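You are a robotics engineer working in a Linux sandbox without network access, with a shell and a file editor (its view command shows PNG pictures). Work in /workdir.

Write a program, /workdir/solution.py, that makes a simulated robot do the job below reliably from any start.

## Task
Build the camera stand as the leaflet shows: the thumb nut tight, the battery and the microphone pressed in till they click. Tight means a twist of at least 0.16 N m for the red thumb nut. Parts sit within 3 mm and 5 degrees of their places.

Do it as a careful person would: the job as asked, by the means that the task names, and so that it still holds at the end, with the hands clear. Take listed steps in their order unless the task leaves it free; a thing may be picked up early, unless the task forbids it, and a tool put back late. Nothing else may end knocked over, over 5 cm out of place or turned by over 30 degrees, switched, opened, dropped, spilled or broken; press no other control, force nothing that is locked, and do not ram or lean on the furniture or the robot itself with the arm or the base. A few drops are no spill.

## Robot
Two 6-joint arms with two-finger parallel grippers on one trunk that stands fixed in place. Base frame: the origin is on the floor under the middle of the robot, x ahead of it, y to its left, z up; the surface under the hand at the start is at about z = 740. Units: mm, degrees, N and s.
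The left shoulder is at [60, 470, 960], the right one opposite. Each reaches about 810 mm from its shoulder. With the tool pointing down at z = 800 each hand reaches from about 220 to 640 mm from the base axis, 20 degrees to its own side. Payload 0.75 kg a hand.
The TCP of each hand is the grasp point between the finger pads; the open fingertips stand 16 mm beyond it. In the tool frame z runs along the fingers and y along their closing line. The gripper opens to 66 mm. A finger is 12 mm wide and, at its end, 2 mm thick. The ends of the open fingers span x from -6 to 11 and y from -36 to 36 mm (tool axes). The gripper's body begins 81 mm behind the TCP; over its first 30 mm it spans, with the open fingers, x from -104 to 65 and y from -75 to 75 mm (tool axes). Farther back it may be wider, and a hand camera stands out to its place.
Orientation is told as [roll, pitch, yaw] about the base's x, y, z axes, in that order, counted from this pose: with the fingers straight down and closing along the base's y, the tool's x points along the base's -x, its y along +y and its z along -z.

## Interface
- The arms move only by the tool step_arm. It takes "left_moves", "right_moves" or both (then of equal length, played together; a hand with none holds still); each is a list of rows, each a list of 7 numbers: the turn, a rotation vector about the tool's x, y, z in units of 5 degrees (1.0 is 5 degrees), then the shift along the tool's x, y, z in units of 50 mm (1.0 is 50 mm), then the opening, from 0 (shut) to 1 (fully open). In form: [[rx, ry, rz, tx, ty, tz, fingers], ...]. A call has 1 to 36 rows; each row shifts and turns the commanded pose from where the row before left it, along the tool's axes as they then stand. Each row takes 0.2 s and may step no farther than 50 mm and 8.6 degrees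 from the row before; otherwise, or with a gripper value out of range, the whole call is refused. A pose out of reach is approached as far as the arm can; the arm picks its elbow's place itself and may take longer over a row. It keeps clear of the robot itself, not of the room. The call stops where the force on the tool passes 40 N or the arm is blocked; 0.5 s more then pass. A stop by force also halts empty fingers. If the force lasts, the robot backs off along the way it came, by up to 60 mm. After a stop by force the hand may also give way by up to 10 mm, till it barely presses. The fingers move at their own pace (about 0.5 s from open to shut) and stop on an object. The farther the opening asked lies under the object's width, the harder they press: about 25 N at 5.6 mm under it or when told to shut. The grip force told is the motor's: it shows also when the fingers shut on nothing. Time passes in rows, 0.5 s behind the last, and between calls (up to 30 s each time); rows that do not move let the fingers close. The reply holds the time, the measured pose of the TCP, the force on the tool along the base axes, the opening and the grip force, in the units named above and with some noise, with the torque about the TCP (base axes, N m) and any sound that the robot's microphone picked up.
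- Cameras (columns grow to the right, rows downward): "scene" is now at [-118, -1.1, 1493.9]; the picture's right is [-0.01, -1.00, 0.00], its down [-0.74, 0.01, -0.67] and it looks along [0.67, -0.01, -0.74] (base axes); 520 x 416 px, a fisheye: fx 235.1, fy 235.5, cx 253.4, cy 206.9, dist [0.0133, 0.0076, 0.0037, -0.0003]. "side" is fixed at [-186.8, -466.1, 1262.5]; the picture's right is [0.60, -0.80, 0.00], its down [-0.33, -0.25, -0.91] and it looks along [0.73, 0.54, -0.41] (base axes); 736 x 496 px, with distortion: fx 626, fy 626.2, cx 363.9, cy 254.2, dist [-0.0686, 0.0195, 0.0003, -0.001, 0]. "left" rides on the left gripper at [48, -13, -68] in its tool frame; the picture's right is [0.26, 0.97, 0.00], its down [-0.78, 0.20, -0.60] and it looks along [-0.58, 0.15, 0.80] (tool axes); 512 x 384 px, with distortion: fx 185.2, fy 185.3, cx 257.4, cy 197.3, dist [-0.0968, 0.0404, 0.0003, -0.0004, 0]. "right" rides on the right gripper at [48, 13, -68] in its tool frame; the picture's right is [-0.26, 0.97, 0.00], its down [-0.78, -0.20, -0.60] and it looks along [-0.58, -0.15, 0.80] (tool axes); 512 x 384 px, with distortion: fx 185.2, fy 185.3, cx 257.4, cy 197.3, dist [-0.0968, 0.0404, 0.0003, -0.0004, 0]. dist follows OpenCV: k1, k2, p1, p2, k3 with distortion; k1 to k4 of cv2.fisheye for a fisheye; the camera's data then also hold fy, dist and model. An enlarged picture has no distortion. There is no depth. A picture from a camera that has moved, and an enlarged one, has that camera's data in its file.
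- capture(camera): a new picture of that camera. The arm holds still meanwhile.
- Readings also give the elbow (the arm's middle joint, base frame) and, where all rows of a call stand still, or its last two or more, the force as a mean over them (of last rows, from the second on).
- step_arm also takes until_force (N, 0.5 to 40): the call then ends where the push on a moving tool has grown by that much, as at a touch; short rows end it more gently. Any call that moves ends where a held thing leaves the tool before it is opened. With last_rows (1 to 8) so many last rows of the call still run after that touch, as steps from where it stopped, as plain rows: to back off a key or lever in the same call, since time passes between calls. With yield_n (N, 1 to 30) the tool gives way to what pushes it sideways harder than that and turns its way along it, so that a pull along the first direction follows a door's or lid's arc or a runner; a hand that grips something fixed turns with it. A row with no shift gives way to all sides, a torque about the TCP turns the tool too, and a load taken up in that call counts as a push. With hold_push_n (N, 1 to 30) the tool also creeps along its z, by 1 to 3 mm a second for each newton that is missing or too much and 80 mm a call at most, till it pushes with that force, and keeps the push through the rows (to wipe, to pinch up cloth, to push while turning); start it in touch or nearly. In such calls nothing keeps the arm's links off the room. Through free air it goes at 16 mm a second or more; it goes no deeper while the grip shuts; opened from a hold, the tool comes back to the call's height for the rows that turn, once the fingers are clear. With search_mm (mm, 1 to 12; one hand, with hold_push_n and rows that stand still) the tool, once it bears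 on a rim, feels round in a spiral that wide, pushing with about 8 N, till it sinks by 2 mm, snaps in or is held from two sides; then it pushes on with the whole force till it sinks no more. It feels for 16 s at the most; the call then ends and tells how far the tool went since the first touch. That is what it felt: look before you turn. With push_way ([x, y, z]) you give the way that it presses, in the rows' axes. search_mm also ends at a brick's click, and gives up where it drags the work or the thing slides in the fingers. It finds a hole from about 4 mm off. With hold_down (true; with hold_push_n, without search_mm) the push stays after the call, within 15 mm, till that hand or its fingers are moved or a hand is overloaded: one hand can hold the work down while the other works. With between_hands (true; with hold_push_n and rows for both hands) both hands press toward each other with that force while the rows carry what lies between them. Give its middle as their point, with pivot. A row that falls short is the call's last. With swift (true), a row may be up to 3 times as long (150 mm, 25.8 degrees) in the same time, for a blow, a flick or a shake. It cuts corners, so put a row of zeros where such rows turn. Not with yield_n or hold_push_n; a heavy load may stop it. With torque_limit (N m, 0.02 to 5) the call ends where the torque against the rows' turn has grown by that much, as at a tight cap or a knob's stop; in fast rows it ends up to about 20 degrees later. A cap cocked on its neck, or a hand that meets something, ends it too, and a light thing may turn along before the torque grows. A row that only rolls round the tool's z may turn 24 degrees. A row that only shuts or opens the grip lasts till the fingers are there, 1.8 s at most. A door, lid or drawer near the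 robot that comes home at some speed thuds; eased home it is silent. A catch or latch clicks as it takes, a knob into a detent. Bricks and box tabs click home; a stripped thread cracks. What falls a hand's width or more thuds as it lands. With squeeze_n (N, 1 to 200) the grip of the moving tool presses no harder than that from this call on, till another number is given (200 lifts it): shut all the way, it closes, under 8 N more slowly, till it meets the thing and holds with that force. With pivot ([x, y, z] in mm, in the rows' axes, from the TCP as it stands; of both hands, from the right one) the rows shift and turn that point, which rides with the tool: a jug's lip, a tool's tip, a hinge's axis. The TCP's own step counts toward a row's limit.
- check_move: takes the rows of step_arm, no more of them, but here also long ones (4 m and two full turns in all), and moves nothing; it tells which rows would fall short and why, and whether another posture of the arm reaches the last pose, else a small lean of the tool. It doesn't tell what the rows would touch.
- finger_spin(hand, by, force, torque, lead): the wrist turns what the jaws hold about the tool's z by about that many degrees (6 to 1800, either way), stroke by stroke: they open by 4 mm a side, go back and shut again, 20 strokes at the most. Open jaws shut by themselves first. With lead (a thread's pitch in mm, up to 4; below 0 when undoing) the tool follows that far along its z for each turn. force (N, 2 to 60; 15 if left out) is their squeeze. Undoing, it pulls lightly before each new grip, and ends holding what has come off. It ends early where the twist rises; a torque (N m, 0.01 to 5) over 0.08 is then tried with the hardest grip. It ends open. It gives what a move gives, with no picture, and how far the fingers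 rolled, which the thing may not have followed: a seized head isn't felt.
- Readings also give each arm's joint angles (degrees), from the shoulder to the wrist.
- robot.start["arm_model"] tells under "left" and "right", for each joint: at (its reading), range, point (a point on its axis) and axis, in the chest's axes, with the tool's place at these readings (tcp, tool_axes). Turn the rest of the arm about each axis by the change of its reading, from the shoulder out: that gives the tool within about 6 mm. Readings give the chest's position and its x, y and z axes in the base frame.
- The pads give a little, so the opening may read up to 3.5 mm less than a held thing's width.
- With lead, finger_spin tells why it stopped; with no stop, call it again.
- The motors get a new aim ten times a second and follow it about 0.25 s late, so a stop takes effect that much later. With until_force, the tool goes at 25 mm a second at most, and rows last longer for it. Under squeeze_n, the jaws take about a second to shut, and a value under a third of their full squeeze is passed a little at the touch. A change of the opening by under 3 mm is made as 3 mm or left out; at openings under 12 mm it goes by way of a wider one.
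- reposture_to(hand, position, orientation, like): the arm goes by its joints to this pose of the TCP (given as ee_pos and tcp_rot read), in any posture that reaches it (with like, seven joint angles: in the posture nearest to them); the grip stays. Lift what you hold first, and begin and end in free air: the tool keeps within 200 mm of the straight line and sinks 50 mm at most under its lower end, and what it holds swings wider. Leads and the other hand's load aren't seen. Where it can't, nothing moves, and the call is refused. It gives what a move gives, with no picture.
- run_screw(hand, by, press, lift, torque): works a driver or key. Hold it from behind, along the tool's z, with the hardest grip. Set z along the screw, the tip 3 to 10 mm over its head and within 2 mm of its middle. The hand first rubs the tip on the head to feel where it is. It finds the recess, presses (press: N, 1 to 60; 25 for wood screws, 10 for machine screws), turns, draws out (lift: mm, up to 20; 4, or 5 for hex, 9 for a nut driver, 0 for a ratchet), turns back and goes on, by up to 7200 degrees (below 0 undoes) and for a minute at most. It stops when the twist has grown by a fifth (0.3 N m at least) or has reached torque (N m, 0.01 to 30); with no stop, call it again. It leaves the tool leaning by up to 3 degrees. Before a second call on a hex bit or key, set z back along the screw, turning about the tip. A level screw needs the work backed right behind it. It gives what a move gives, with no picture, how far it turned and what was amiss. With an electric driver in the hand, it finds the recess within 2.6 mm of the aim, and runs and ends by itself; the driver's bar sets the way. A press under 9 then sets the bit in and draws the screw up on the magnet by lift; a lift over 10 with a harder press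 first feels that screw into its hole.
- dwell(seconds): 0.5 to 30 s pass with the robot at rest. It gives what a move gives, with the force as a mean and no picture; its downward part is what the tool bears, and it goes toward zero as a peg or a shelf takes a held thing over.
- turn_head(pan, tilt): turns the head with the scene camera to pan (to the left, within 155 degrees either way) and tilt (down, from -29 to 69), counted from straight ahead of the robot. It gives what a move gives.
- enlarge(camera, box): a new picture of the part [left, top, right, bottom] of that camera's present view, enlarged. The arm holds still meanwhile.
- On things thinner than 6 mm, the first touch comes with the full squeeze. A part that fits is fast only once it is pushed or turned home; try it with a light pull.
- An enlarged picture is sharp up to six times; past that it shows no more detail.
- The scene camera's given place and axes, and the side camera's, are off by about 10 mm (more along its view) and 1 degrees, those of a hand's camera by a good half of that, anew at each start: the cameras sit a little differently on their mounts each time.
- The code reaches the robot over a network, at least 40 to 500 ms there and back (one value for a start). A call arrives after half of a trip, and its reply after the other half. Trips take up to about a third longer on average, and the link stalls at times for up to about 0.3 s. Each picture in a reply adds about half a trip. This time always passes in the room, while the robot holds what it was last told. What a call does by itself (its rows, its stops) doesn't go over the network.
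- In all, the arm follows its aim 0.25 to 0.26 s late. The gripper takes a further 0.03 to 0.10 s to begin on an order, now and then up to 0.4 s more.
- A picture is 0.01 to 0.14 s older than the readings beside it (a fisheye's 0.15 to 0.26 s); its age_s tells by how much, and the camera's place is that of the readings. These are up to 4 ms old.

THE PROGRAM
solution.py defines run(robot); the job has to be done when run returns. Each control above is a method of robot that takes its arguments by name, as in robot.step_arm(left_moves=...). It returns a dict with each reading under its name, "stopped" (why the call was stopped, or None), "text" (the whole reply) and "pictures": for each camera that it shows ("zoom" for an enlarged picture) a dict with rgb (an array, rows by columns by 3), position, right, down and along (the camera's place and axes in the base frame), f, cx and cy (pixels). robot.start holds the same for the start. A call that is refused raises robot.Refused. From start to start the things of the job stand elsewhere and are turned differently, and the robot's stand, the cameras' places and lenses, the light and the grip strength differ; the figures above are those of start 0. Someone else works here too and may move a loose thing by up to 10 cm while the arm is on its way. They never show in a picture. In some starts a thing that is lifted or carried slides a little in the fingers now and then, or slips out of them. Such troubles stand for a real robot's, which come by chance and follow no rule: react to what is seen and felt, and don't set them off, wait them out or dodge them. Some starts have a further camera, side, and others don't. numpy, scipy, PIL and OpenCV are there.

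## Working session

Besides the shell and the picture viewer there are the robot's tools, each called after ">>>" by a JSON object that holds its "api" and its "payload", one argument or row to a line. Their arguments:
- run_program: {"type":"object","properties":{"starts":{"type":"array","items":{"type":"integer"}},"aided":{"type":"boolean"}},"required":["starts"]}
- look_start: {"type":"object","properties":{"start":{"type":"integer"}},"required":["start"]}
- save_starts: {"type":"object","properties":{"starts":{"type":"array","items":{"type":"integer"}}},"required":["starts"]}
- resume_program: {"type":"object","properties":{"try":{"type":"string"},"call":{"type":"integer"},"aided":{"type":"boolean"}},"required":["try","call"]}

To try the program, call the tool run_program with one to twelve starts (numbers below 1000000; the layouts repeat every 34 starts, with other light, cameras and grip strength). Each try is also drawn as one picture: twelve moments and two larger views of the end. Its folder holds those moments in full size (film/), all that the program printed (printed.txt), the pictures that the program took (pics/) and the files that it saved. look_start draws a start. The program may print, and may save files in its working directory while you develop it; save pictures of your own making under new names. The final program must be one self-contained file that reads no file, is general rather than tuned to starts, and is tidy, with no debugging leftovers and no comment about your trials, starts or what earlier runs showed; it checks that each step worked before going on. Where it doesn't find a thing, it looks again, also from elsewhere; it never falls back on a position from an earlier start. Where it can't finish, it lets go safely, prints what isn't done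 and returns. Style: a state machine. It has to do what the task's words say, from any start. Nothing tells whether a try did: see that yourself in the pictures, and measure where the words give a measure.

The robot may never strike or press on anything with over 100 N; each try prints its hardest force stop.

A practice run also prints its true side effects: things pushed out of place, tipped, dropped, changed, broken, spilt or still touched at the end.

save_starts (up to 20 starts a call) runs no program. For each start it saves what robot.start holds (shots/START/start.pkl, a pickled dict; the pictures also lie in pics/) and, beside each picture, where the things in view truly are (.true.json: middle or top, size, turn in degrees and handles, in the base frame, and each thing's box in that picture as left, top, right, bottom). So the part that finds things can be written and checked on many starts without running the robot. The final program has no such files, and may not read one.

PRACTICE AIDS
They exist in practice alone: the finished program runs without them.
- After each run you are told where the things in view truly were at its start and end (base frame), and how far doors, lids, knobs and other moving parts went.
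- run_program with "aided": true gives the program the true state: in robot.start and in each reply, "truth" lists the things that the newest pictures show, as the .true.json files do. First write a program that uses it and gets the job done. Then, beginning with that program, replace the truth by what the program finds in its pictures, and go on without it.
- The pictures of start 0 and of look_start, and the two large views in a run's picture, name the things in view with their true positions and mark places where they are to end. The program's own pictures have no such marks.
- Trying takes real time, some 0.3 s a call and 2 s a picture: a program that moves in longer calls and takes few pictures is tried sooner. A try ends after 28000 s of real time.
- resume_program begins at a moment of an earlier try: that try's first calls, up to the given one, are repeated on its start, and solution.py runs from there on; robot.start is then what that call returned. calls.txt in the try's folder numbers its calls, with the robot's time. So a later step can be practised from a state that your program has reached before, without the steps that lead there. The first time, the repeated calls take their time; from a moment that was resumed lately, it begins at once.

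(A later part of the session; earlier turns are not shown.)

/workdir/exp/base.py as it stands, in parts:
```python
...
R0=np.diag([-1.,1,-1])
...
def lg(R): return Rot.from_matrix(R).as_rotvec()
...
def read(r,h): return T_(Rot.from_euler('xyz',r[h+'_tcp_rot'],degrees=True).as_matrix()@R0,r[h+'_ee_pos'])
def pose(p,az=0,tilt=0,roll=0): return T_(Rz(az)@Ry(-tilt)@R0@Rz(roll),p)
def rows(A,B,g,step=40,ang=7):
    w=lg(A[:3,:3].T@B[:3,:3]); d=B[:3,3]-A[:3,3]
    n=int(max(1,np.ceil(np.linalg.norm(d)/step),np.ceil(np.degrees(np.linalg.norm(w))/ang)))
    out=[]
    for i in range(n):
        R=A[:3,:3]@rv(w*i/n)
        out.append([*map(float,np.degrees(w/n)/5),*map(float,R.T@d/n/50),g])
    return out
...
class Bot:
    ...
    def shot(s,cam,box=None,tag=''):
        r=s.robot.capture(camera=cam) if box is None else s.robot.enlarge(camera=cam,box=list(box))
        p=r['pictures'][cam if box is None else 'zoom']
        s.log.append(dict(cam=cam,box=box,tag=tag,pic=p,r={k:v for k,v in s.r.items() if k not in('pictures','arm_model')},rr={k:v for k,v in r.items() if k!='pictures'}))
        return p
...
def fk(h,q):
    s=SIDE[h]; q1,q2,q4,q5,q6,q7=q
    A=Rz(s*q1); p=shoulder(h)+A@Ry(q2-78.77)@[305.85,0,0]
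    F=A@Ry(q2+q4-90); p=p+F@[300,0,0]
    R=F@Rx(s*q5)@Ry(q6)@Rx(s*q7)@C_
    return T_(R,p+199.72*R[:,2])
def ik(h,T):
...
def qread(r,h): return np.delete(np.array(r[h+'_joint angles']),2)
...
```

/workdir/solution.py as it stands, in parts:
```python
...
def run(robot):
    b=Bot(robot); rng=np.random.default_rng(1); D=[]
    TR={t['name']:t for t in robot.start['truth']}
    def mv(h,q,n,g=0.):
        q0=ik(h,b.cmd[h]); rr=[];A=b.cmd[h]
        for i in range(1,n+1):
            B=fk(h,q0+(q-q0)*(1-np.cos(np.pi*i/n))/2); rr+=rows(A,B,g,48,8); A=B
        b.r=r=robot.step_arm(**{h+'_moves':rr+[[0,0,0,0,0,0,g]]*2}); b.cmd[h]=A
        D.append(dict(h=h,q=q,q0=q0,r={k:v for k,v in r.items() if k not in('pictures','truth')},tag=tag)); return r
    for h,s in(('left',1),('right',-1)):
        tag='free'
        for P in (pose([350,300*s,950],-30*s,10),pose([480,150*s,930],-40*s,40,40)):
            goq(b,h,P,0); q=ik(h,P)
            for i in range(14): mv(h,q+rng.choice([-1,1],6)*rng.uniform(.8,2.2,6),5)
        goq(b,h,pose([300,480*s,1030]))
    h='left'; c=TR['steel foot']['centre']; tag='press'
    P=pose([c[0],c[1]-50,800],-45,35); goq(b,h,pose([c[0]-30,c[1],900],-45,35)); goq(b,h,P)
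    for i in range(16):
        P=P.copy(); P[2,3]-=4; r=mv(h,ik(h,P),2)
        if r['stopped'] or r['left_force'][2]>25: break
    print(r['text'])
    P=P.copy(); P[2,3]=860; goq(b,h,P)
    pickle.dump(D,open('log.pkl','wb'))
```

View /workdir/start0/pics/000_scene.png

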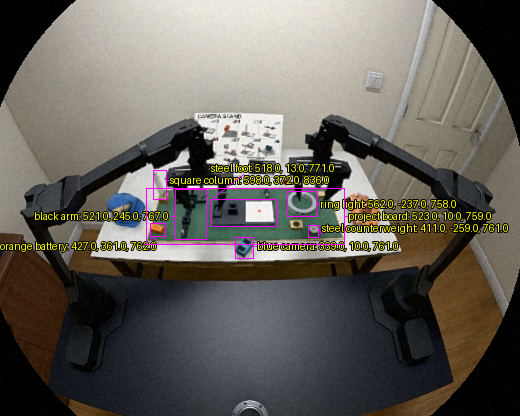

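View /workdir/start0/pics/000_side.png

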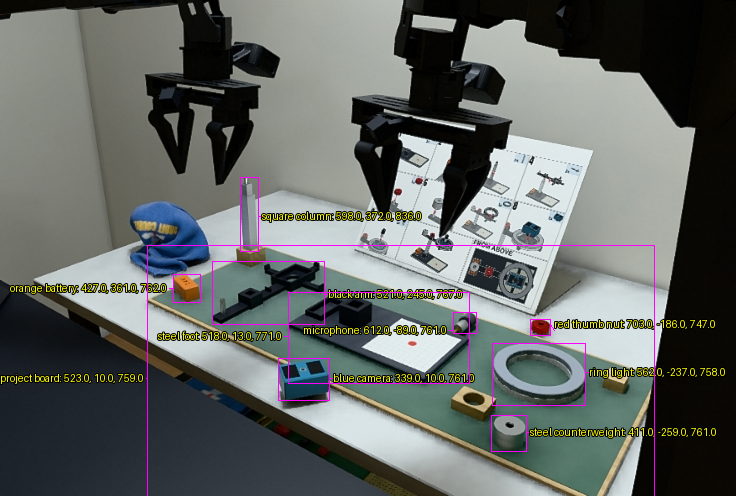

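```bash
cd /workdir && cat > exp/an4.py <<'EOF'
exec(open('exp/base.py').read())
np.set_printoptions(precision=2,suppress=True,linewidth=170)
def jac(h,q):
    T=fk(h,q); J=np.zeros((6,6))
    for i in range(6):
        d=np.zeros(6); d[i]=1e-3; B=fk(h,q+d); J[:3,i]=(B[:3,3]-T[:3,3])/np.radians(1e-3)/1000; J[3:,i]=lg(B[:3,:3]@T[:3,:3].T)/np.radians(1e-3)
    return J
for s in (0,4):
    D=pickle.load(open(f'runs/007_start{s}/log.pkl','rb'))
    for h in('left','right'):
        F=[d for d in D if d['h']==h and d['tag']=='free']
        for part in(F[:14],F[14:]):
            E=[];S=[];W=[];prev=None
            for d in part:
                qr=ik(h,read(d['r'],h)); e=d['q']-qr; 
                if prev is not None:
                    mv=qr-prev; E.append(e); S.append(np.where(np.abs(mv)>0.15,np.sign(mv),0)); 
                    w=np.r_[d['r'][h+'_force'],d['r'][h+'_torque']]; W.append(jac(h,qr).T@w)
                prev=qr
            E,S,W=map(np.array,(E,S,W))
            print(s,h,'q',part[0]['q'].round(0))
            for j in range(6):
                p,m=E[S[:,j]>0,j],E[S[:,j]<0,j]
                print('   j',j,'+ %.2f±%.2f  - %.2f±%.2f  band %.2f bias %.2f'%(p.mean(),p.std(),m.mean(),m.std(),(p.mean()-m.mean())/2,(p.mean()+m.mean())/2),' tau~e slope',np.polyfit(np.radians(E[:,j]),W[:,j],1), 'res',np.std(W[:,j]-np.polyval(np.polyfit(E[:,j],W[:,j],1),E[:,j])).round(3))
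    print('press')
    for d in D:
        if d['tag']=='press':
            h='left';qr=ik(h,read(d['r'],h)); w=np.r_[d['r'][h+'_force'],d['r'][h+'_torque']]
            print(d['q']-qr, jac(h,qr).T@w, w, read(d['r'],h)[:3,3])
EOF
python3 exp/an4.py
```

```text
0 left q [ 28.  -5. 121.   2.  55.  -1.]
   j 0 + 0.27±0.07  - -0.06±0.08  band 0.16 bias 0.10  tau~e slope [-17.56   0.01] res 0.158
   j 1 + 0.44±0.08  - -0.54±0.06  band 0.49 bias -0.05  tau~e slope [-37.75   0.35] res 0.375
   j 2 + 0.18±0.02  - -0.50±0.16  band 0.34 bias -0.16  tau~e slope [-162.43   -0.26] res 0.704
   j 3 + -0.51±0.11  - -0.80±0.11  band 0.15 bias -0.66  tau~e slope [-20.63  -0.26] res 0.108
   j 4 + 0.27±0.01  - -0.15±0.20  band 0.21 bias 0.06  tau~e slope [-22.96   0.04] res 0.649
   j 5 + 0.51±0.18  - 0.40±0.19  band 0.05 bias 0.45  tau~e slope [ 3.59 -0.03] res 0.038
0 left q [ 35.  15. 102.   4.  18. -51.]
   j 0 + 0.06±0.03  - -0.19±0.08  band 0.12 bias -0.06  tau~e slope [-69.7   -0.01] res 0.27
   j 1 + 0.36±0.09  - -1.06±0.03  band 0.71 bias -0.35  tau~e slope [-78.15   0.1 ] res 0.585
   j 2 + 0.34±0.10  - -0.37±0.15  band 0.35 bias -0.01  tau~e slope [-158.71    0.19] res 0.542
   j 3 + -0.74±0.32  - -0.77±0.40  band 0.02 bias -0.75  tau~e slope [-0.72 -0.02] res 0.026
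   j 4 + -0.06±0.27  - -0.46±0.13  band 0.20 bias -0.26  tau~e slope [30.91  0.27] res 0.479
   j 5 + 0.79±0.36  - 0.18±0.29  band 0.31 bias 0.49  tau~e slope [-1.41  0.01] res 0.041
0 right q [ 29.  -7. 121.   1.  55.  -1.]
   j 0 + 0.18±0.12  - -0.03±0.06  band 0.10 bias 0.08  tau~e slope [-36.92   0.08] res 0.141
   j 1 + 0.48±0.05  - -0.52±0.05  band 0.50 bias -0.02  tau~e slope [-28.8    0.15] res 0.4
   j 2 + 0.19±0.12  - -0.48±0.13  band 0.33 bias -0.15  tau~e slope [-186.54   -0.64] res 0.66
   j 3 + -0.29±0.13  - -0.61±0.23  band 0.16 bias -0.45  tau~e slope [-16.51  -0.13] res 0.09
   j 4 + 0.22±0.13  - -0.04±0.10  band 0.13 bias 0.09  tau~e slope [13.18 -0.21] res 0.782
   j 5 + 0.28±0.26  - 0.26±0.18  band 0.01 bias 0.27  tau~e slope [ 1.82 -0.01] res 0.032
0 right q [ 34.  18. 106.   8.  22.  30.]
   j 0 + 0.09±0.05  - -0.24±0.02  band 0.16 bias -0.08  tau~e slope [23.72 -0.12] res 0.228
   j 1 + 0.35±0.03  - -1.11±0.06  band 0.73 bias -0.38  tau~e slope [-73.33  -0.07] res 0.502
   j 2 + 0.39±0.05  - -0.38±0.14  band 0.38 bias 0.00  tau~e slope [-179.27   -0.03] res 0.493
   j 3 + -0.49±0.32  - -0.17±0.21  band -0.16 bias -0.33  tau~e slope [4.84 0.02] res 0.049
   j 4 + -0.12±0.01  - -0.28±0.15  band 0.08 bias -0.20  tau~e slope [-180.97   -0.8 ] res 0.528
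   j 5 + 0.02±0.31  - 0.28±0.43  band -0.13 bias 0.15  tau~e slope [-5.25  0.02] res 0.049
press
[-0.05 -0.12  0.78 -0.25 -1.25  0.02] [-0.16  0.47  1.87 -0.01  1.46 -0.01] [-5.7   6.7   1.7   0.15  0.14 -0.01] [517.1 -37.4 797.5]
[-0.07 -0.11  0.7  -0.24 -1.17 -0.01] [-0.27 -0.35  1.49  0.01  1.4   0.03] [-6.    7.2   3.1   0.13  0.16  0.02] [516.9 -37.4 793.1]
[-0.06 -0.06  0.6  -0.25 -1.14  0.02] [-0.69 -0.45  1.23 -0.08  1.22  0.02] [-4.7   6.7   3.    0.14  0.16  0.01] [516.9 -37.2 789.2]
[-0.07  0.12  0.77 -0.19 -1.08 -0.04] [-0.18 -1.47 -0.46 -0.02  0.17  0.  ] [-1.    1.5   2.9   0.14  0.15  0.  ] [517.8 -38.4 788.5]
[-0.06 -0.16  0.71 -0.38 -1.24  0.2 ] [-0.4   0.81  2.24 -0.    1.64  0.03] [-6.2   7.7   1.7   0.13  0.15  0.03] [516.7 -37.3 780.5]
[-0.05 -0.09  0.91 -0.37 -1.3   0.21] [-0.49 -0.06  1.85 -0.03  1.59  0.01] [-6.5   8.3   3.2   0.14  0.17  0.  ] [517.4 -38.  778.5]
[-0.09  0.29  0.76 -0.17 -1.05 -0.06] [ 0.01 -2.38 -0.38  0.02  0.5   0.03] [-3.5   3.8   5.2   0.17  0.18  0.03] [518.2 -39.  778.6]
[-0.05  0.46  1.06 -0.36 -1.1   0.15] [-0.24 -3.37 -0.82 -0.01  0.46  0.06] [-3.8   4.6   6.9   0.2   0.2   0.07] [519.5 -40.3 778.5]
[-0.09  0.81  1.05 -0.29 -1.14  0.07] [-0.44 -5.06 -0.95 -0.03  0.85  0.06] [-6.9   8.5  10.7   0.21  0.23  0.06] [519.9 -41.3 778.5]
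[-0.07  1.08  1.13 -0.28 -1.09  0.1 ] [-0.65 -6.35 -1.5  -0.05  0.8   0.07] [-7.4   9.5  12.9   0.23  0.28  0.06] [521.1 -42.2 778.4]
[-0.07  1.4   1.05 -0.39 -0.83  0.21] [ 0.43 -7.77 -2.64  0.09  0.24  0.06] [-7.4   7.2  14.4   0.19  0.25  0.04] [521.9 -43.5 778.3]
[-0.06  1.61  1.31 -0.39 -0.99  0.22] [ 0.11 -9.93 -3.67  0.02  0.06  0.07] [-8.    8.5  17.9   0.23  0.25  0.07] [523.  -44.6 778.2]
[-0.09  1.97  1.21 -0.32 -0.86  0.16] [  0.19 -10.69  -4.18  -0.01  -0.12   0.02] [-7.7   8.1  18.9   0.27  0.28  0.02] [523.7 -45.6 778.2]
[-0.08  2.27  1.21 -0.34 -0.75  0.12] [ -0.33 -12.65  -4.81  -0.11  -0.09   0.01] [-9.3  11.   22.5   0.26  0.25  0.02] [524.6 -46.7 778. ]
[-0.1   2.65  1.11 -0.28 -0.64  0.06] [ -0.51 -13.03  -4.94  -0.08  -0.09   0.06] [-9.5  11.6  23.2   0.24  0.32  0.03] [525.4 -47.7 778.2]
[-0.1   2.87  1.3  -0.24 -0.66  0.04] [ -0.19 -14.07  -5.35  -0.07  -0.13   0.05] [-10.8   12.3   25.     0.28   0.29   0.06] [526.6 -49.  778.2]
4 left q [ 28.  -5. 121.   2.  55.  -1.]
   j 0 + 0.36±0.11  - 0.14±0.11  band 0.11 bias 0.25  tau~e slope [-35.62   0.15] res 0.182
   j 1 + 0.57±0.07  - -0.44±0.10  band 0.50 bias 0.07  tau~e slope [-37.68   0.27] res 0.589
   j 2 + 0.11±0.07  - -0.54±0.06  band 0.32 bias -0.21  tau~e slope [-249.16   -1.22] res 0.82
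   j 3 + -0.75±0.09  - -0.83±0.18  band 0.04 bias -0.79  tau~e slope [-17.54  -0.25] res 0.123
   j 4 + 0.25±0.16  - -0.11±0.19  band 0.18 bias 0.07  tau~e slope [-44.64  -0.11] res 0.729
   j 5 + 0.75±0.26  - 0.39±0.10  band 0.18 bias 0.57  tau~e slope [-3.41  0.03] res 0.029
4 left q [ 35.  15. 102.   4.  18. -51.]
   j 0 + 0.27±0.10  - -0.10±0.06  band 0.18 bias 0.08  tau~e slope [-24.7    0.13] res 0.248
   j 1 + 0.50±0.09  - -0.99±0.03  band 0.74 bias -0.24  tau~e slope [-115.18    0.07] res 0.601
   j 2 + 0.27±0.21  - -0.30±0.14  band 0.29 bias -0.02  tau~e slope [-181.25   -0.05] res 0.571
   j 3 + -1.09±0.20  - -0.96±0.37  band -0.06 bias -1.02  tau~e slope [ 0.34 -0.  ] res 0.042
   j 4 + -0.06±0.21  - -0.42±0.08  band 0.18 bias -0.24  tau~e slope [-39.17  -0.02] res 0.418
   j 5 + 0.89±0.32  - 0.75±0.23  band 0.07 bias 0.82  tau~e slope [-5.47  0.07] res 0.039
4 right q [ 29.  -7. 121.   1.  55.  -1.]
   j 0 + 0.20±0.11  - -0.03±0.09  band 0.12 bias 0.09  tau~e slope [-27.27  -0.01] res 0.189
   j 1 + 0.46±0.16  - -0.48±0.06  band 0.47 bias -0.01  tau~e slope [-28.71   0.14] res 0.475
   j 2 + 0.22±0.08  - -0.49±0.18  band 0.35 bias -0.14  tau~e slope [-166.06   -0.66] res 0.578
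   j 3 + -0.31±0.20  - -0.49±0.10  band 0.09 bias -0.40  tau~e slope [-12.29  -0.11] res 0.111
   j 4 + 0.21±0.16  - -0.17±0.17  band 0.19 bias 0.02  tau~e slope [-1.46 -0.2 ] res 0.736
   j 5 + 0.21±0.23  - 0.23±0.11  band -0.01 bias 0.22  tau~e slope [-2.35  0.02] res 0.034
4 right q [ 34.  18. 106.   8.  22.  30.]
   j 0 + 0.23±0.04  - -0.15±0.15  band 0.19 bias 0.04  tau~e slope [-20.43   0.09] res 0.46
   j 1 + 0.37±0.07  - -1.04±0.08  band 0.71 bias -0.34  tau~e slope [-80.32  -0.17] res 0.549
   j 2 + 0.49±0.13  - -0.33±0.13  band 0.41 bias 0.08  tau~e slope [-135.38    0.16] res 0.675
   j 3 + -0.36±0.16  - -0.34±0.34  band -0.01 bias -0.35  tau~e slope [1.29 0.01] res 0.034
   j 4 + -0.28±0.15  - -0.34±0.20  band 0.03 bias -0.31  tau~e slope [-87.54  -0.49] res 0.556
   j 5 + -0.07±0.22  - 0.33±0.22  band -0.20 bias 0.13  tau~e slope [-3.12 -0.  ] res 0.063
press
[-0.01 -0.    0.63  0.05 -1.06 -0.16] [-0.19 -0.54  0.91  0.07  0.83  0.06] [-3.3   4.4   2.5   0.12  0.16  0.06] [468.6 -36.9 798.1]
[ 0.04  0.12  0.62 -0.25 -1.14  0.15] [-0.3  -0.35  1.    0.03  0.84  0.03] [-3.1   4.5   2.2   0.12  0.14  0.03] [468.7 -36.9 795.2]
[ 0.02  0.18  0.65 -0.21 -1.14  0.1 ] [-0.35 -1.11  0.24 -0.04  0.51 -0.  ] [-2.    3.3   3.    0.16  0.12  0.02] [468.8 -37.3 792.1]
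[ 0.01  0.24  0.58 -0.32 -1.11  0.27] [-0.9  -0.38  0.74 -0.03  0.71  0.05] [-1.6   4.1   2.    0.12  0.17  0.04] [468.5 -37.4 788.3]
[ 0.02  0.32  0.58 -0.31 -1.1   0.28] [-0.3  -1.95  0.02  0.02  0.55  0.06] [-2.9   4.2   4.7   0.15  0.17  0.06] [468.8 -37.6 785.3]
[-0.05  0.67  0.62 -0.08 -1.21 -0.03] [ 0.16 -4.07 -0.51  0.03  0.64  0.04] [-5.5   6.3   8.9   0.21  0.18  0.06] [469.2 -38.6 785.3]
[-0.03  0.98  0.69 -0.14 -1.19  0.14] [-0.34 -5.3  -0.84 -0.06  0.71  0.01] [-6.    8.2  11.3   0.24  0.21  0.03] [470.2 -39.7 785.4]
[-0.05  1.26  0.81 -0.01 -1.19  0.04] [-0.41 -7.07 -1.87 -0.12  0.41  0.01] [-5.9   8.2  14.    0.28  0.21  0.05] [471.1 -41.  785.3]
[-0.06  1.5   0.94  0.09 -1.17 -0.02] [-0.19 -6.93 -1.36 -0.06  0.73  0.03] [-7.5   9.6  14.4   0.32  0.25  0.07] [472.2 -42.2 785. ]
[-0.04  1.76  1.   -0.07 -0.76  0.16] [-0.17 -9.59 -3.24 -0.26  0.03 -0.1 ] [-6.4   8.4  18.    0.41  0.18 -0.01] [473.4 -44.3 785.2]
[ 0.04  2.15  0.89 -0.42 -0.59  0.64] [ -0.18 -10.84  -4.1   -0.27  -0.29  -0.09] [-6.    7.9  19.7   0.41  0.19  0.  ] [474.4 -45.  785.2]
[ 0.02  2.44  1.03 -0.46 -0.72  0.62] [  0.24 -11.81  -3.95  -0.12  -0.03   0.01] [-8.8  10.2  22.1   0.39  0.27  0.07] [475.1 -46.3 785.2]
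[-0.01  2.81  0.98 -0.37 -0.75  0.54] [  0.5  -12.2   -3.63  -0.09   0.22  -0.01] [-10.8   12.1   23.4    0.41   0.28   0.06] [475.6 -47.2 785.1]
[-0.01  3.24  0.82 -0.37 -0.61  0.65] [ -0.15 -13.99  -5.21  -0.18  -0.41   0.01] [-8.3  10.6  25.4   0.41  0.35  0.04] [476.2 -48.1 785.3]
```

```bash
cd /workdir && cat > exp/an4b.py <<'EOF'
exec(open('exp/an4.py').read().split('for s in')[0])
for s in (0,):
    D=pickle.load(open(f'runs/007_start{s}/log.pkl','rb'))
    st=pickle.load(open(f'shots/{s}/start.pkl','rb'))
    print({k:v for k,v in st.items() if k not in('pictures','arm_model','text','truth')})
    for h in('left',):
        F=[d for d in D if d['h']==h and d['tag']=='free']
        q0=np.mean([d['q'] for d in F[:14]],0)
        for d in F[:14]:
            qr=ik(h,read(d['r'],h)); w=np.r_[d['r'][h+'_mean force'],d['r'][h+'_torque']]
            print(d['q']-q0,qr-q0,qread(d['r'],h)-qr,jac(h,qr).T@w)
EOF
python3 exp/an4b.py; head -12 runs/007_start0/calls.txt | cut -c1-300; python3 - <<'EOF'
import pickle
st=pickle.load(open('/workdir/shots/0/start.pkl','rb'))
import json
print(json.dumps(st['arm_model']['left'],default=lambda a:a.tolist())[:1800])
EOF
```

```text
{'stopped': None, 'time_s': 0.0, 'left_ee_pos': [272.8, 94.9, 1063.1], 'left_tcp_rot': [0.7, 0.5, -0.1], 'left_force': [0.9, 0.0, -0.6], 'left_torque': [0.01, 0.01, 0.0], 'left_width': 66.0, 'left_finger_force': 0.0, 'left_joint angles': [60.4, 15.1, 0.0, 69.3, 0.1, 96.4, 60.2], 'left_elbow': [126.9, 352.0, 1233.9], 'right_ee_pos': [307.1, -175.0, 1059.5], 'right_tcp_rot': [-0.5, 0.5, 0.2], 'right_force': [-0.1, 0.1, -0.3], 'right_torque': [-0.02, 0.03, 0.03], 'right_width': 66.0, 'right_finger_force': 0.1, 'right_joint angles': [50.0, 5.4, 0.0, 83.4, 0.1, 91.9, 49.8], 'right_elbow': [116.0, -402.9, 1253.0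], 'chest position': [0.1, -0.0, 960.0], 'chest axes': [[1.0, 0.0004, 0.0], [-0.0004, 1.0, 0.0], [0.0, 0.0, 1.0]], 'head pan, tilt': [-0.7, 47.8]}
[-1.41  1.26  0.64  1.76 -1.55 -1.5 ] [-1.21  0.8   0.5   2.17 -1.5  -1.6 ] [-0.1   0.03 -0.04  0.11  0.1  -0.2 ] [ 0.09 -0.73 -0.85  0.04 -0.1   0.01]
[-0.55 -1.88  0.47  1.24  0.81  1.43] [-0.93 -1.43  0.53  2.01  0.53  0.91] [ 0.02 -0.04  0.03 -0.03  0.07  0.1 ] [-0.29  0.31 -1.11 -0.06 -1.06  0.05]
[ 1.91 -1.46  1.42 -2.35 -1.99  1.63] [ 1.63 -1.43  1.25 -1.61 -1.91  1.09] [-0.04  0.06 -0.1  -0.01  0.11  0.01] [-0.01 -0.43 -1.57  0.03 -0.59  0.01]
[ 2.24 -0.94  0.92 -2.09 -1.84  2.15] [ 1.92 -1.27  1.2  -1.55 -1.91  1.34] [ 0.07  0.01  0.06 -0.06  0.01  0.07] [-0.06  0.27  1.51 -0.08  0.71 -0.05]
[-0.17 -1.68  1.24  1.43  0.98 -1.91] [-0.13 -1.35  1.25  1.81  0.72 -2.23] [ 0.02 -0.02  0.   -0.02 -0.02  0.04] [-0.03  0.16 -1.1  -0.07 -0.96 -0.03]
[1.72 1.97 1.01 1.7  0.89 1.99] [1.51 1.54 1.3  2.37 0.75 1.39] [-0.02  0.09 -0.04  0.01  0.15 -0.08] [ 0.05  0.01  1.06 -0.08  0.56 -0.05]
[-1.29 -2.01 -2.21 -1.38 -0.99  1.77] [-1.38 -1.4  -1.68 -0.48 -1.12  1.1 ] [-0.03 -0.06  0.04  0.07  0.02 -0.1 ] [ 0.14  1.    0.29  0.15 -0.1   0.05]
[-0.39  1.72 -2.68  1.95  0.83 -1.41] [-0.58  1.19 -2.13  2.45  0.55 -1.55] [-0.02  0.04 -0.01  0.04  0.05 -0.05] [-0.05  0.45  1.94 -0.11  0.85 -0.02]
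[-0.12  1.76  1.34 -2.16  1.86  1.79] [-0.28  1.39  1.14 -1.51  1.59  1.36] [-0.03  0.04  0.02 -0.01  0.01 -0.05] [-0.11 -0.54 -0.72 -0.11 -0.4  -0.03]
[-1.25 -0.87  1.21  0.83  1.15 -1.18] [-1.12 -0.27  1.2   1.22  1.37 -1.41] [ 0.01  0.   -0.04  0.06  0.03 -0.09] [ 0.09  0.61 -0.6   0.02 -0.67 -0.  ]
[-0.09  1.19  0.64 -1.15  1.51 -1.26] [-0.36  0.64  1.17 -0.41  1.37 -1.68] [-0.05 -0.01 -0.01 -0.01  0.13 -0.01] [-0.09  0.06  1.27  0.03  0.59  0.02]
[-1.3   1.71  1.18  1.08 -1.74 -1.01] [-1.15  1.27  1.14  1.56 -1.31 -1.18] [-0.06  0.06 -0.08  0.03  0.11 -0.21] [ 0.07 -0.37  0.2  -0.07  0.46 -0.08]
[ 1.62  1.18 -2.62 -1.98 -1.16 -1.26] [ 1.28  1.33 -1.93 -0.98 -1.33 -1.88] [ 0.01  0.01 -0.01 -0.03  0.13 -0.02] [-0.13  0.8   1.03  0.    0.45  0.04]
[-0.91 -1.95 -2.57  1.11  1.25 -1.25] [-0.85 -1.45 -2.32  1.74  0.99 -1.71] [ 0.04  0.09 -0.02  0.05  0.01 -0.08] [ 0.06  0.71 -0.36  0.04 -0.74  0.03]
1 4.7 s step_arm
2 6.6 s dwell
3 8.8 s step_arm
4 11.1 s step_arm
5 13.3 s step_arm
6 15.6 s step_arm
7 17.8 s step_arm
8 20.0 s step_arm
9 22.3 s step_arm
10 24.6 s step_arm
11 26.9 s step_arm
12 29.1 s step_arm
{"at": [60.4, 15.12, 0.0, 69.32, 0.12, 96.45, 60.2], "range": [[-175.0, 175.0], [-104.0, 70.0], [0.0, 0.0], [2.0, 178.0], [-175.0, 175.0], [-105.0, 126.0], [-175.0, 175.0]], "point": [[60.0, 470.0, -48.1], [60.0, 470.0, 0.0], [60.0, 470.0, 0.0], [127.0, 352.0, 274.1], [225.4, 178.9, 293.5], [274.5, 92.3, 303.1], [273.5, 93.6, 198.4]], "axis": [[0.0, 0.0, -1.0], [0.8695, 0.4939, 0.0], [0.0, 0.0, 0.0], [0.8695, 0.4939, 0.0], [-0.4916, 0.8654, -0.0969], [0.8696, 0.4937, -0.0021], [0.0094, -0.0124, 0.9999]], "slides": [false, false, false, false, false, false, false], "tcp": [272.7, 94.8, 103.4], "tool_axes": [[-1.0, 0.0029, 0.0087], [0.003, 0.9999, 0.0124], [-0.0086, 0.0124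, -0.9999]]}
```

```bash
cd /workdir && cat > exp/e5.py <<'EOF'
def run(robot):
    b=Bot(robot); rng=np.random.default_rng(1); D=[]
    TR={t['name']:t for t in robot.start['truth']}
    def mv(h,qs,tag,hold=0,g=1.):
        rr=[];A=b.cmd[h]
        for q in qs:
            B=fk(h,q); rr+=rows(A,B,g,48,8); A=B
        b.r=r=robot.step_arm(**{h+'_moves':rr+[[0,0,0,0,0,0,g]]*hold}); b.cmd[h]=A
        D.append(dict(h=h,q=qs[-1],r={k:v for k,v in r.items() if k not in('pictures','truth')},tag=tag)); return r
    h='left'; c=TR['steel foot']['centre']
    P=pose([c[0]-30,c[1]+60,860],-42,25)
    e=Rot.from_matrix(P[:3,:3]@R0).as_euler('xyz',degrees=True)
    b.r=robot.reposture_to(hand=h,position=list(map(float,P[:3,3])),orientation=list(map(float,e))); b.cmd[h]=P
    print(b.r['text'][:900])
    q=ik(h,P); print(q)
    mv(h,[q],'sync')
    seq=list(np.arange(0.2,1.7,0.2))+list(np.arange(1.4,-1.7,-0.2))+list(np.arange(-1.4,0.1,0.2))
    for k,a in enumerate(seq):
        mv(h,[q+a],'ramp')
        if k%2==0: D[-1]['pic']=b.shot(h,(0,0,512,384))
    mv(h,[q+2],'creep'); mv(h,[q+1],'creep');mv(h,[q],'creep')
    for t in(1,4,10):
        r=robot.dwell(seconds=t); D.append(dict(h=h,q=q,r={k:v for k,v in r.items() if k not in('pictures','truth')},tag='dwell'))
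    for i in range(8):
        qq=q+rng.uniform(-2,2,6); amp=np.array([.5,1.1,.9,.8,1.2,.8])
        mv(h,[qq,qq]+[qq+amp*f for f in(1,1,-.85,-.85,.7,.7,-.55,-.55,.4,.4,-.25,-.25,0)],'dither')
        D[-1]['pic']=b.shot(h,(0,0,512,384))
    for i in range(8):
        qq=q+rng.uniform(-3,3,6); q0=ik(h,b.cmd[h])
        mv(h,[q0+(qq-q0)*t for t in(.3,.6,.8,.9,.96,1)],'slow')
    pickle.dump(D,open('log.pkl','wb'))
EOF
cat exp/base.py exp/e5.py > solution.py
```

```text
(no output)
```

>>> {"api": "run_program", "payload": {
  "starts": [0],
  "aided": true
}}

```text
start 0: the program ran to its end; ended at 118 s after 80 calls; force stops 0; side effects: none; picture: runs/008_start0/film.png
truly, at the start (base frame, mm): square column middle [598.0, 372.0, 836.0], turned -90.0 degrees; black arm middle [521.0, 245.0, 767.0], turned 0.0 degrees; steel counterweight middle [411.0, -259.0, 761.0], turned -30.0 degrees; ring light middle [562.0, -237.0, 758.0], turned -85.0 degrees; blue camera middle [339.0, 10.0, 761.0], turned 144.0 degrees; orange battery middle [427.0, 361.0, 762.0], turned -17.0 degrees; red thumb nut middle [703.0, -186.0, 747.0], turned 23.0 degrees; microphone middle [612.0, -89.0, 761.0], turned 179.0 degrees; steel foot middle [518.0, 13.0, 771.0], turned -90.0 degrees; project board middle [523.0, 10.0, 759.0], turned -90.0 degrees
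truly, at the end (base frame, mm): square column middle [598.0, 372.0, 836.0], turned -90.0 degrees; black arm middle [521.0, 245.0, 767.0], turned 0.0 degrees; steel counterweight middle [411.0, -259.0, 761.0], turned -30.0 degrees; ring light middle [562.0, -237.0, 758.0], turned -85.0 degrees; blue camera middle [339.0, 10.0, 761.0], turned 144.0 degrees; orange battery middle [427.0, 361.0, 762.0], turned -17.0 degrees; red thumb nut middle [703.0, -186.0, 747.0], turned 23.0 degrees; microphone middle [612.0, -89.0, 761.0], turned 179.0 degrees; steel foot middle [518.0, 13.0, 771.0], turned -90.0 degrees; project board middle [523.0, 10.0, 759.0], turned -90.0 degrees; leaflet middle [858.0, 40.0, 873.0], turned -96.0 degrees
time_s: 2.0
left_ee_pos: [486.2, 74.6, 855.5]
left_tcp_rot: [-0.2, -24.2, -41.6]
left_force: [-0.2, -0.4, 2.3]
left_torque: [0.15, 0.12, 0.0]
left_width: 66.0
left_finger_force: 0.1
left_joint angles: [43.0, 36.8, 0.0, 78.3, -0.6, 40.8, 1.6]
left_elbow: [226.1, 315.1, 1165.0]
right_ee_pos: [306.9, -175.0, 1059.5]
right_tcp_rot: [-0.5, 0.5, 0.2]
right_force: [0.4, -0.6, -0.4]
right_torque: [-0.13, 0.02, 0.0]
right_width: 66.0
right_finger_force: 0.0
right_joint angles: [50.0, 5.4, 0.0, 83.5, 0.1, 91.9, 49.8]
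right_elbow: [116.0, -402.9, 1253.0]
chest position: [0.1, -0.0, 960.0]
chest axes: [[1.0, 0.0, 0.0], [0.0, 1.0, 0.0], [0.0, 0.0, 1.0]]
head pan, tilt: [-0.7, 47.8]
[42.99141761 36.5385483  77.99384561 -0.64549147 40.47268686  1.38958962]
```

```bash
cd /workdir && cat > exp/an5.py <<'EOF'
exec(open('exp/an4.py').read().split('for s in')[0])
D=pickle.load(open('runs/008_start0/log.pkl','rb')); q0=D[0]['q']; h='left'
for d in D:
    qr=ik(h,read(d['r'],h)); w=np.r_[d['r'][h+'_force'],d['r'][h+'_torque']]
    print('%-6s'%d['tag'],'%5.2f'%(d['q']-q0)[0],'e',d['q']-qr,'tau',jac(h,qr).T@w,'dp',(read(d['r'],h)-fk(h,d['q']))[:3,3].round(1))
EOF
python3 exp/an5.py
```

```text
sync    0.00 e [ 0.01 -0.37 -0.33  0.04 -0.09 -0.12] tau [ 0.2  -1.19 -0.33  0.01  0.08 -0.03] dp [-1.9  2.  -6. ]
ramp    0.20 e [ 0.18 -0.27 -0.23  0.07  0.11 -0.  ] tau [-0.23 -1.69 -1.09 -0.07 -0.27 -0.01] dp [ 0.3  2.4 -4. ]
ramp    0.40 e [-0.01 -0.36 -0.18  0.48  0.13 -0.32] tau [-0.03 -1.72 -1.08 -0.03 -0.36 -0.01] dp [-0.2  1.6 -4.5]
ramp    0.60 e [ 0.12 -0.33 -0.3   0.27  0.34 -0.16] tau [-0.15 -0.91 -0.36  0.01 -0.13  0.05] dp [ 0.3  2.1 -4.7]
ramp    0.80 e [ 0.08 -0.53 -0.24  0.23 -0.2  -0.01] tau [-0.05 -0.17  1.02 -0.04  0.63 -0.02] dp [-1.3  3.1 -7.1]
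ramp    1.00 e [ 0.09 -0.41 -0.04  0.23 -0.02  0.16] tau [-0.43 -1.   -0.15 -0.18  0.04 -0.06] dp [ 0.2  1.8 -4.4]
ramp    1.20 e [ 0.27 -0.32 -0.23 -0.28  0.2   0.48] tau [-0.02 -1.16 -0.49 -0.05 -0.15 -0.01] dp [ 0.5  2.4 -4.2]
ramp    1.40 e [ 0.31 -0.39 -0.19 -0.14  0.15  0.47] tau [-0.08 -1.34 -0.88 -0.07 -0.22 -0.05] dp [ 0.9  3.  -4.8]
ramp    1.60 e [ 0.08 -0.42 -0.07  0.24  0.15  0.12] tau [-0.09 -1.19 -0.69 -0.04 -0.23 -0.  ] dp [ 0.4  1.6 -4.3]
ramp    1.40 e [-0.11 -0.61 -0.34  0.03 -0.08 -0.06] tau [-0.02 -0.46 -0.31  0.05  0.02  0.04] dp [-3.2  1.8 -8.1]
ramp    1.20 e [-0.13 -0.76 -0.61  0.04 -0.18  0.04] tau [ 0.03  0.09  0.3   0.01  0.28 -0.02] dp [ -4.9   3.2 -11.3]
ramp    1.00 e [-0.1  -1.01 -0.66 -0.17 -0.39  0.16] tau [-0.11  1.11  1.77 -0.09  0.99 -0.05] dp [ -6.1   4.  -14.4]
ramp    0.80 e [-0.14 -1.23 -0.71 -0.27 -0.23  0.04] tau [0.65 1.25 1.52 0.22 0.72 0.03] dp [ -6.7   3.6 -16.8]
ramp    0.60 e [-0.14 -1.31 -0.69 -0.3  -0.28 -0.  ] tau [0.52 0.66 1.   0.18 0.5  0.04] dp [ -6.9   3.6 -17.6]
ramp    0.40 e [-0.27 -1.55 -0.73  0.12 -0.31 -0.13] tau [-0.2   1.5   1.23 -0.    0.56  0.03] dp [ -7.7   3.9 -20.4]
ramp    0.20 e [-0.19 -1.72 -0.73  0.09 -0.24 -0.19] tau [-0.14  1.7   0.72 -0.02  0.11  0.  ] dp [ -7.2   4.4 -22.1]
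ramp    0.00 e [-0.16 -1.88 -0.6  -0.23 -0.41 -0.08] tau [-0.16  1.57  0.8   0.06  0.26  0.08] dp [ -7.5   4.1 -23.3]
ramp   -0.20 e [-0.08 -2.   -0.57 -0.27 -0.53 -0.14] tau [-0.1   1.69  0.61  0.03  0.07  0.03] dp [ -7.3   4.8 -24.6]
ramp   -0.40 e [-0.25 -2.23 -0.58  0.05 -0.5  -0.34] tau [0.43 2.38 1.08 0.17 0.21 0.07] dp [ -8.1   4.2 -27. ]
ramp   -0.60 e [-0.19 -2.31 -0.58  0.26 -0.52 -0.53] tau [-0.32  2.58  1.1  -0.01  0.09  0.02] dp [ -7.5   5.  -28. ]
ramp   -0.80 e [-0.16 -2.29 -0.56 -0.14 -0.44 -0.28] tau [-0.21  1.99  0.49  0.03 -0.09  0.04] dp [ -7.5   4.2 -27.7]
ramp   -1.00 e [-0.27 -2.38 -0.32  0.25 -0.5  -0.67] tau [ 0.2   1.65 -0.19  0.07 -0.49  0.01] dp [ -6.8   3.2 -27.3]
ramp   -1.20 e [-0.19 -2.34 -0.49 -0.14 -0.44  0.16] tau [ 0.55  2.26  0.46  0.21 -0.16  0.07] dp [ -7.2   3.5 -28. ]
ramp   -1.40 e [-0.08 -2.22 -0.67 -0.25 -0.27  0.16] tau [ 0.13  1.85  0.37 -0.05 -0.12 -0.07] dp [ -6.7   4.2 -27.8]
ramp   -1.60 e [-0.11 -2.29 -0.5  -0.25 -0.37  0.12] tau [-0.42  2.5   1.08  0.03  0.13  0.1 ] dp [ -6.4   3.4 -27.7]
ramp   -1.40 e [ 0.06 -2.09 -0.29  0.28  0.02  0.03] tau [-0.04  0.77 -1.28  0.02 -1.11  0.05] dp [ -2.6   4.  -23.5]
ramp   -1.20 e [ 0.13 -1.8  -0.13  0.15  0.16  0.1 ] tau [ 0.32  0.26 -1.45 -0.02 -1.17 -0.08] dp [ -1.1   3.2 -19.2]
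ramp   -1.00 e [ 0.12 -1.63 -0.07  0.18  0.21  0.08] tau [-0.34 -0.02 -1.17 -0.03 -0.93  0.03] dp [ -0.6   2.7 -16.9]
ramp   -0.80 e [ 0.09 -1.41 -0.07  0.29  0.09  0.06] tau [ 0.2  -0.34 -1.92 -0.03 -1.25 -0.03] dp [ -0.7   2.8 -14.8]
ramp   -0.60 e [ 0.19 -1.19 -0.17 -0.08  0.17  0.44] tau [ 0.12 -0.39 -1.24 -0.02 -0.84 -0.02] dp [ -0.6   2.9 -13.1]
ramp   -0.40 e [ 0.05 -1.   -0.05  0.25  0.24  0.14] tau [-0.34 -1.18 -1.63 -0.07 -0.94 -0.  ] dp [ -0.1   1.6 -10.1]
ramp   -0.20 e [ 0.13 -0.78  0.05  0.27 -0.17  0.28] tau [-0.26 -0.77 -1.29 -0.13 -0.68 -0.04] dp [ 0.1  2.6 -7.9]
ramp    0.00 e [-0.03 -0.61 -0.1   0.31  0.   -0.27] tau [-0.1  -0.75 -0.77 -0.04 -0.34 -0.  ] dp [-0.9  1.4 -6.8]
creep   2.00 e [-0.18 -0.4   0.12  0.37  0.08 -0.13] tau [ 0.12 -1.5  -0.99 -0.1  -0.37 -0.08] dp [-0.7 -0.6 -3.1]
creep   1.00 e [-0.04 -1.36 -0.68  0.08 -0.32 -0.55] tau [-0.47  1.17  1.59 -0.06  0.89  0.05] dp [ -5.8   5.3 -17.9]
creep   0.00 e [-0.21 -2.13 -0.83  0.25 -0.34 -0.5 ] tau [-0.52  1.99  0.85 -0.07  0.15  0.04] dp [ -8.3   5.6 -27.1]
dwell   0.00 e [-0.17 -2.04 -0.77  0.17 -0.3  -0.31] tau [ 0.36  1.55  0.01  0.11 -0.29  0.02] dp [ -7.6   5.3 -25.7]
dwell   0.00 e [-0.15 -1.92 -0.62  0.17 -0.26 -0.29] tau [ 0.11  1.38  0.25  0.11 -0.13  0.04] dp [ -6.6   4.6 -23.6]
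dwell   0.00 e [-0.14 -1.66 -0.47  0.17 -0.27 -0.27] tau [-0.18  1.41  0.05  0.03 -0.3   0.05] dp [ -5.5   3.8 -20.1]
dither  0.05 e [-0.   -1.48 -0.45  0.01 -0.01  0.18] tau [-0.18 -0.27 -1.29 -0.13 -0.75 -0.08] dp [ -4.    3.8 -17.9]
dither  1.31 e [-0.03 -1.14 -0.35  0.06  0.03  0.03] tau [0.22 0.55 0.47 0.08 0.06 0.02] dp [ -2.9   2.6 -13.6]
dither -0.68 e [-0.06 -1.15 -0.39  0.07 -0.26  0.15] tau [ 0.04  0.72  1.19 -0.05  0.48 -0.04] dp [ -4.1   3.2 -14.6]
dither -1.19 e [-0.06 -1.27 -0.32  0.42 -0.26 -0.43] tau [ 0.37 -0.39 -1.02  0.03 -0.45 -0.02] dp [ -3.3   3.5 -15.1]
dither  1.85 e [-0.1  -1.29 -0.33  0.36 -0.01 -0.25] tau [-0.01  0.9   0.33 -0.03 -0.14 -0.03] dp [ -3.3   3.  -15.1]
dither  0.06 e [-0.   -1.23 -0.29  0.08 -0.02  0.1 ] tau [-0.18  0.55  0.37 -0.04 -0.01  0.01] dp [ -2.5   2.6 -14.3]
dither -1.84 e [-0.08 -1.27 -0.28  0.49 -0.19 -0.32] tau [-0.11  0.02  0.25 -0.05  0.06 -0.03] dp [ -3.2   3.2 -14.8]
dither  0.37 e [-0.01 -1.15 -0.26  0.08 -0.15 -0.13] tau [-0.23  0.02  0.22 -0.01  0.01  0.02] dp [ -2.9   2.8 -13.3]
slow   -2.11 e [-0.23 -0.35 -0.58  0.35 -0.22  0.08] tau [-0.16 -0.71  0.89 -0.07  0.9  -0.03] dp [-4.6  2.  -7.3]
slow   -1.85 e [-0.04 -2.01 -0.3   0.29  0.45 -0.37] tau [ 0.13  0.75 -1.77  0.01 -1.55 -0.01] dp [ -2.7   2.7 -21.2]
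slow   -1.36 e [ 0.07 -2.13 -0.65  0.03 -0.17 -0.33] tau [0.19 1.95 1.12 0.06 0.08 0.01] dp [ -5.    5.5 -25.6]
slow   -1.71 e [-0.24 -0.36 -0.22  0.33 -0.18  0.02] tau [-0.01 -1.65 -0.9  -0.04 -0.06 -0.04] dp [-3.1  0.4 -5.3]
slow    2.37 e [ 0.01 -1.76 -0.67  0.22  0.04 -0.04] tau [-0.11  1.52  0.62  0.02 -0.13  0.01] dp [ -4.4   5.3 -21.6]
slow    1.96 e [-0.2  -0.34 -0.21  0.14  0.06 -0.5 ] tau [ 0.42 -1.63 -1.29  0.03 -0.41 -0.03] dp [-2.4  0.1 -4.5]
slow    1.99 e [-0.16 -2.13 -0.07  0.11 -0.4  -0.22] tau [ 0.28  0.34 -1.54  0.04 -1.09 -0.  ] dp [ -4.5   2.7 -22.4]
slow    1.15 e [-0.18 -1.34 -0.54  0.04 -0.35  0.04] tau [0.34 1.37 1.69 0.14 0.65 0.04] dp [ -5.3   2.8 -17.9]
```

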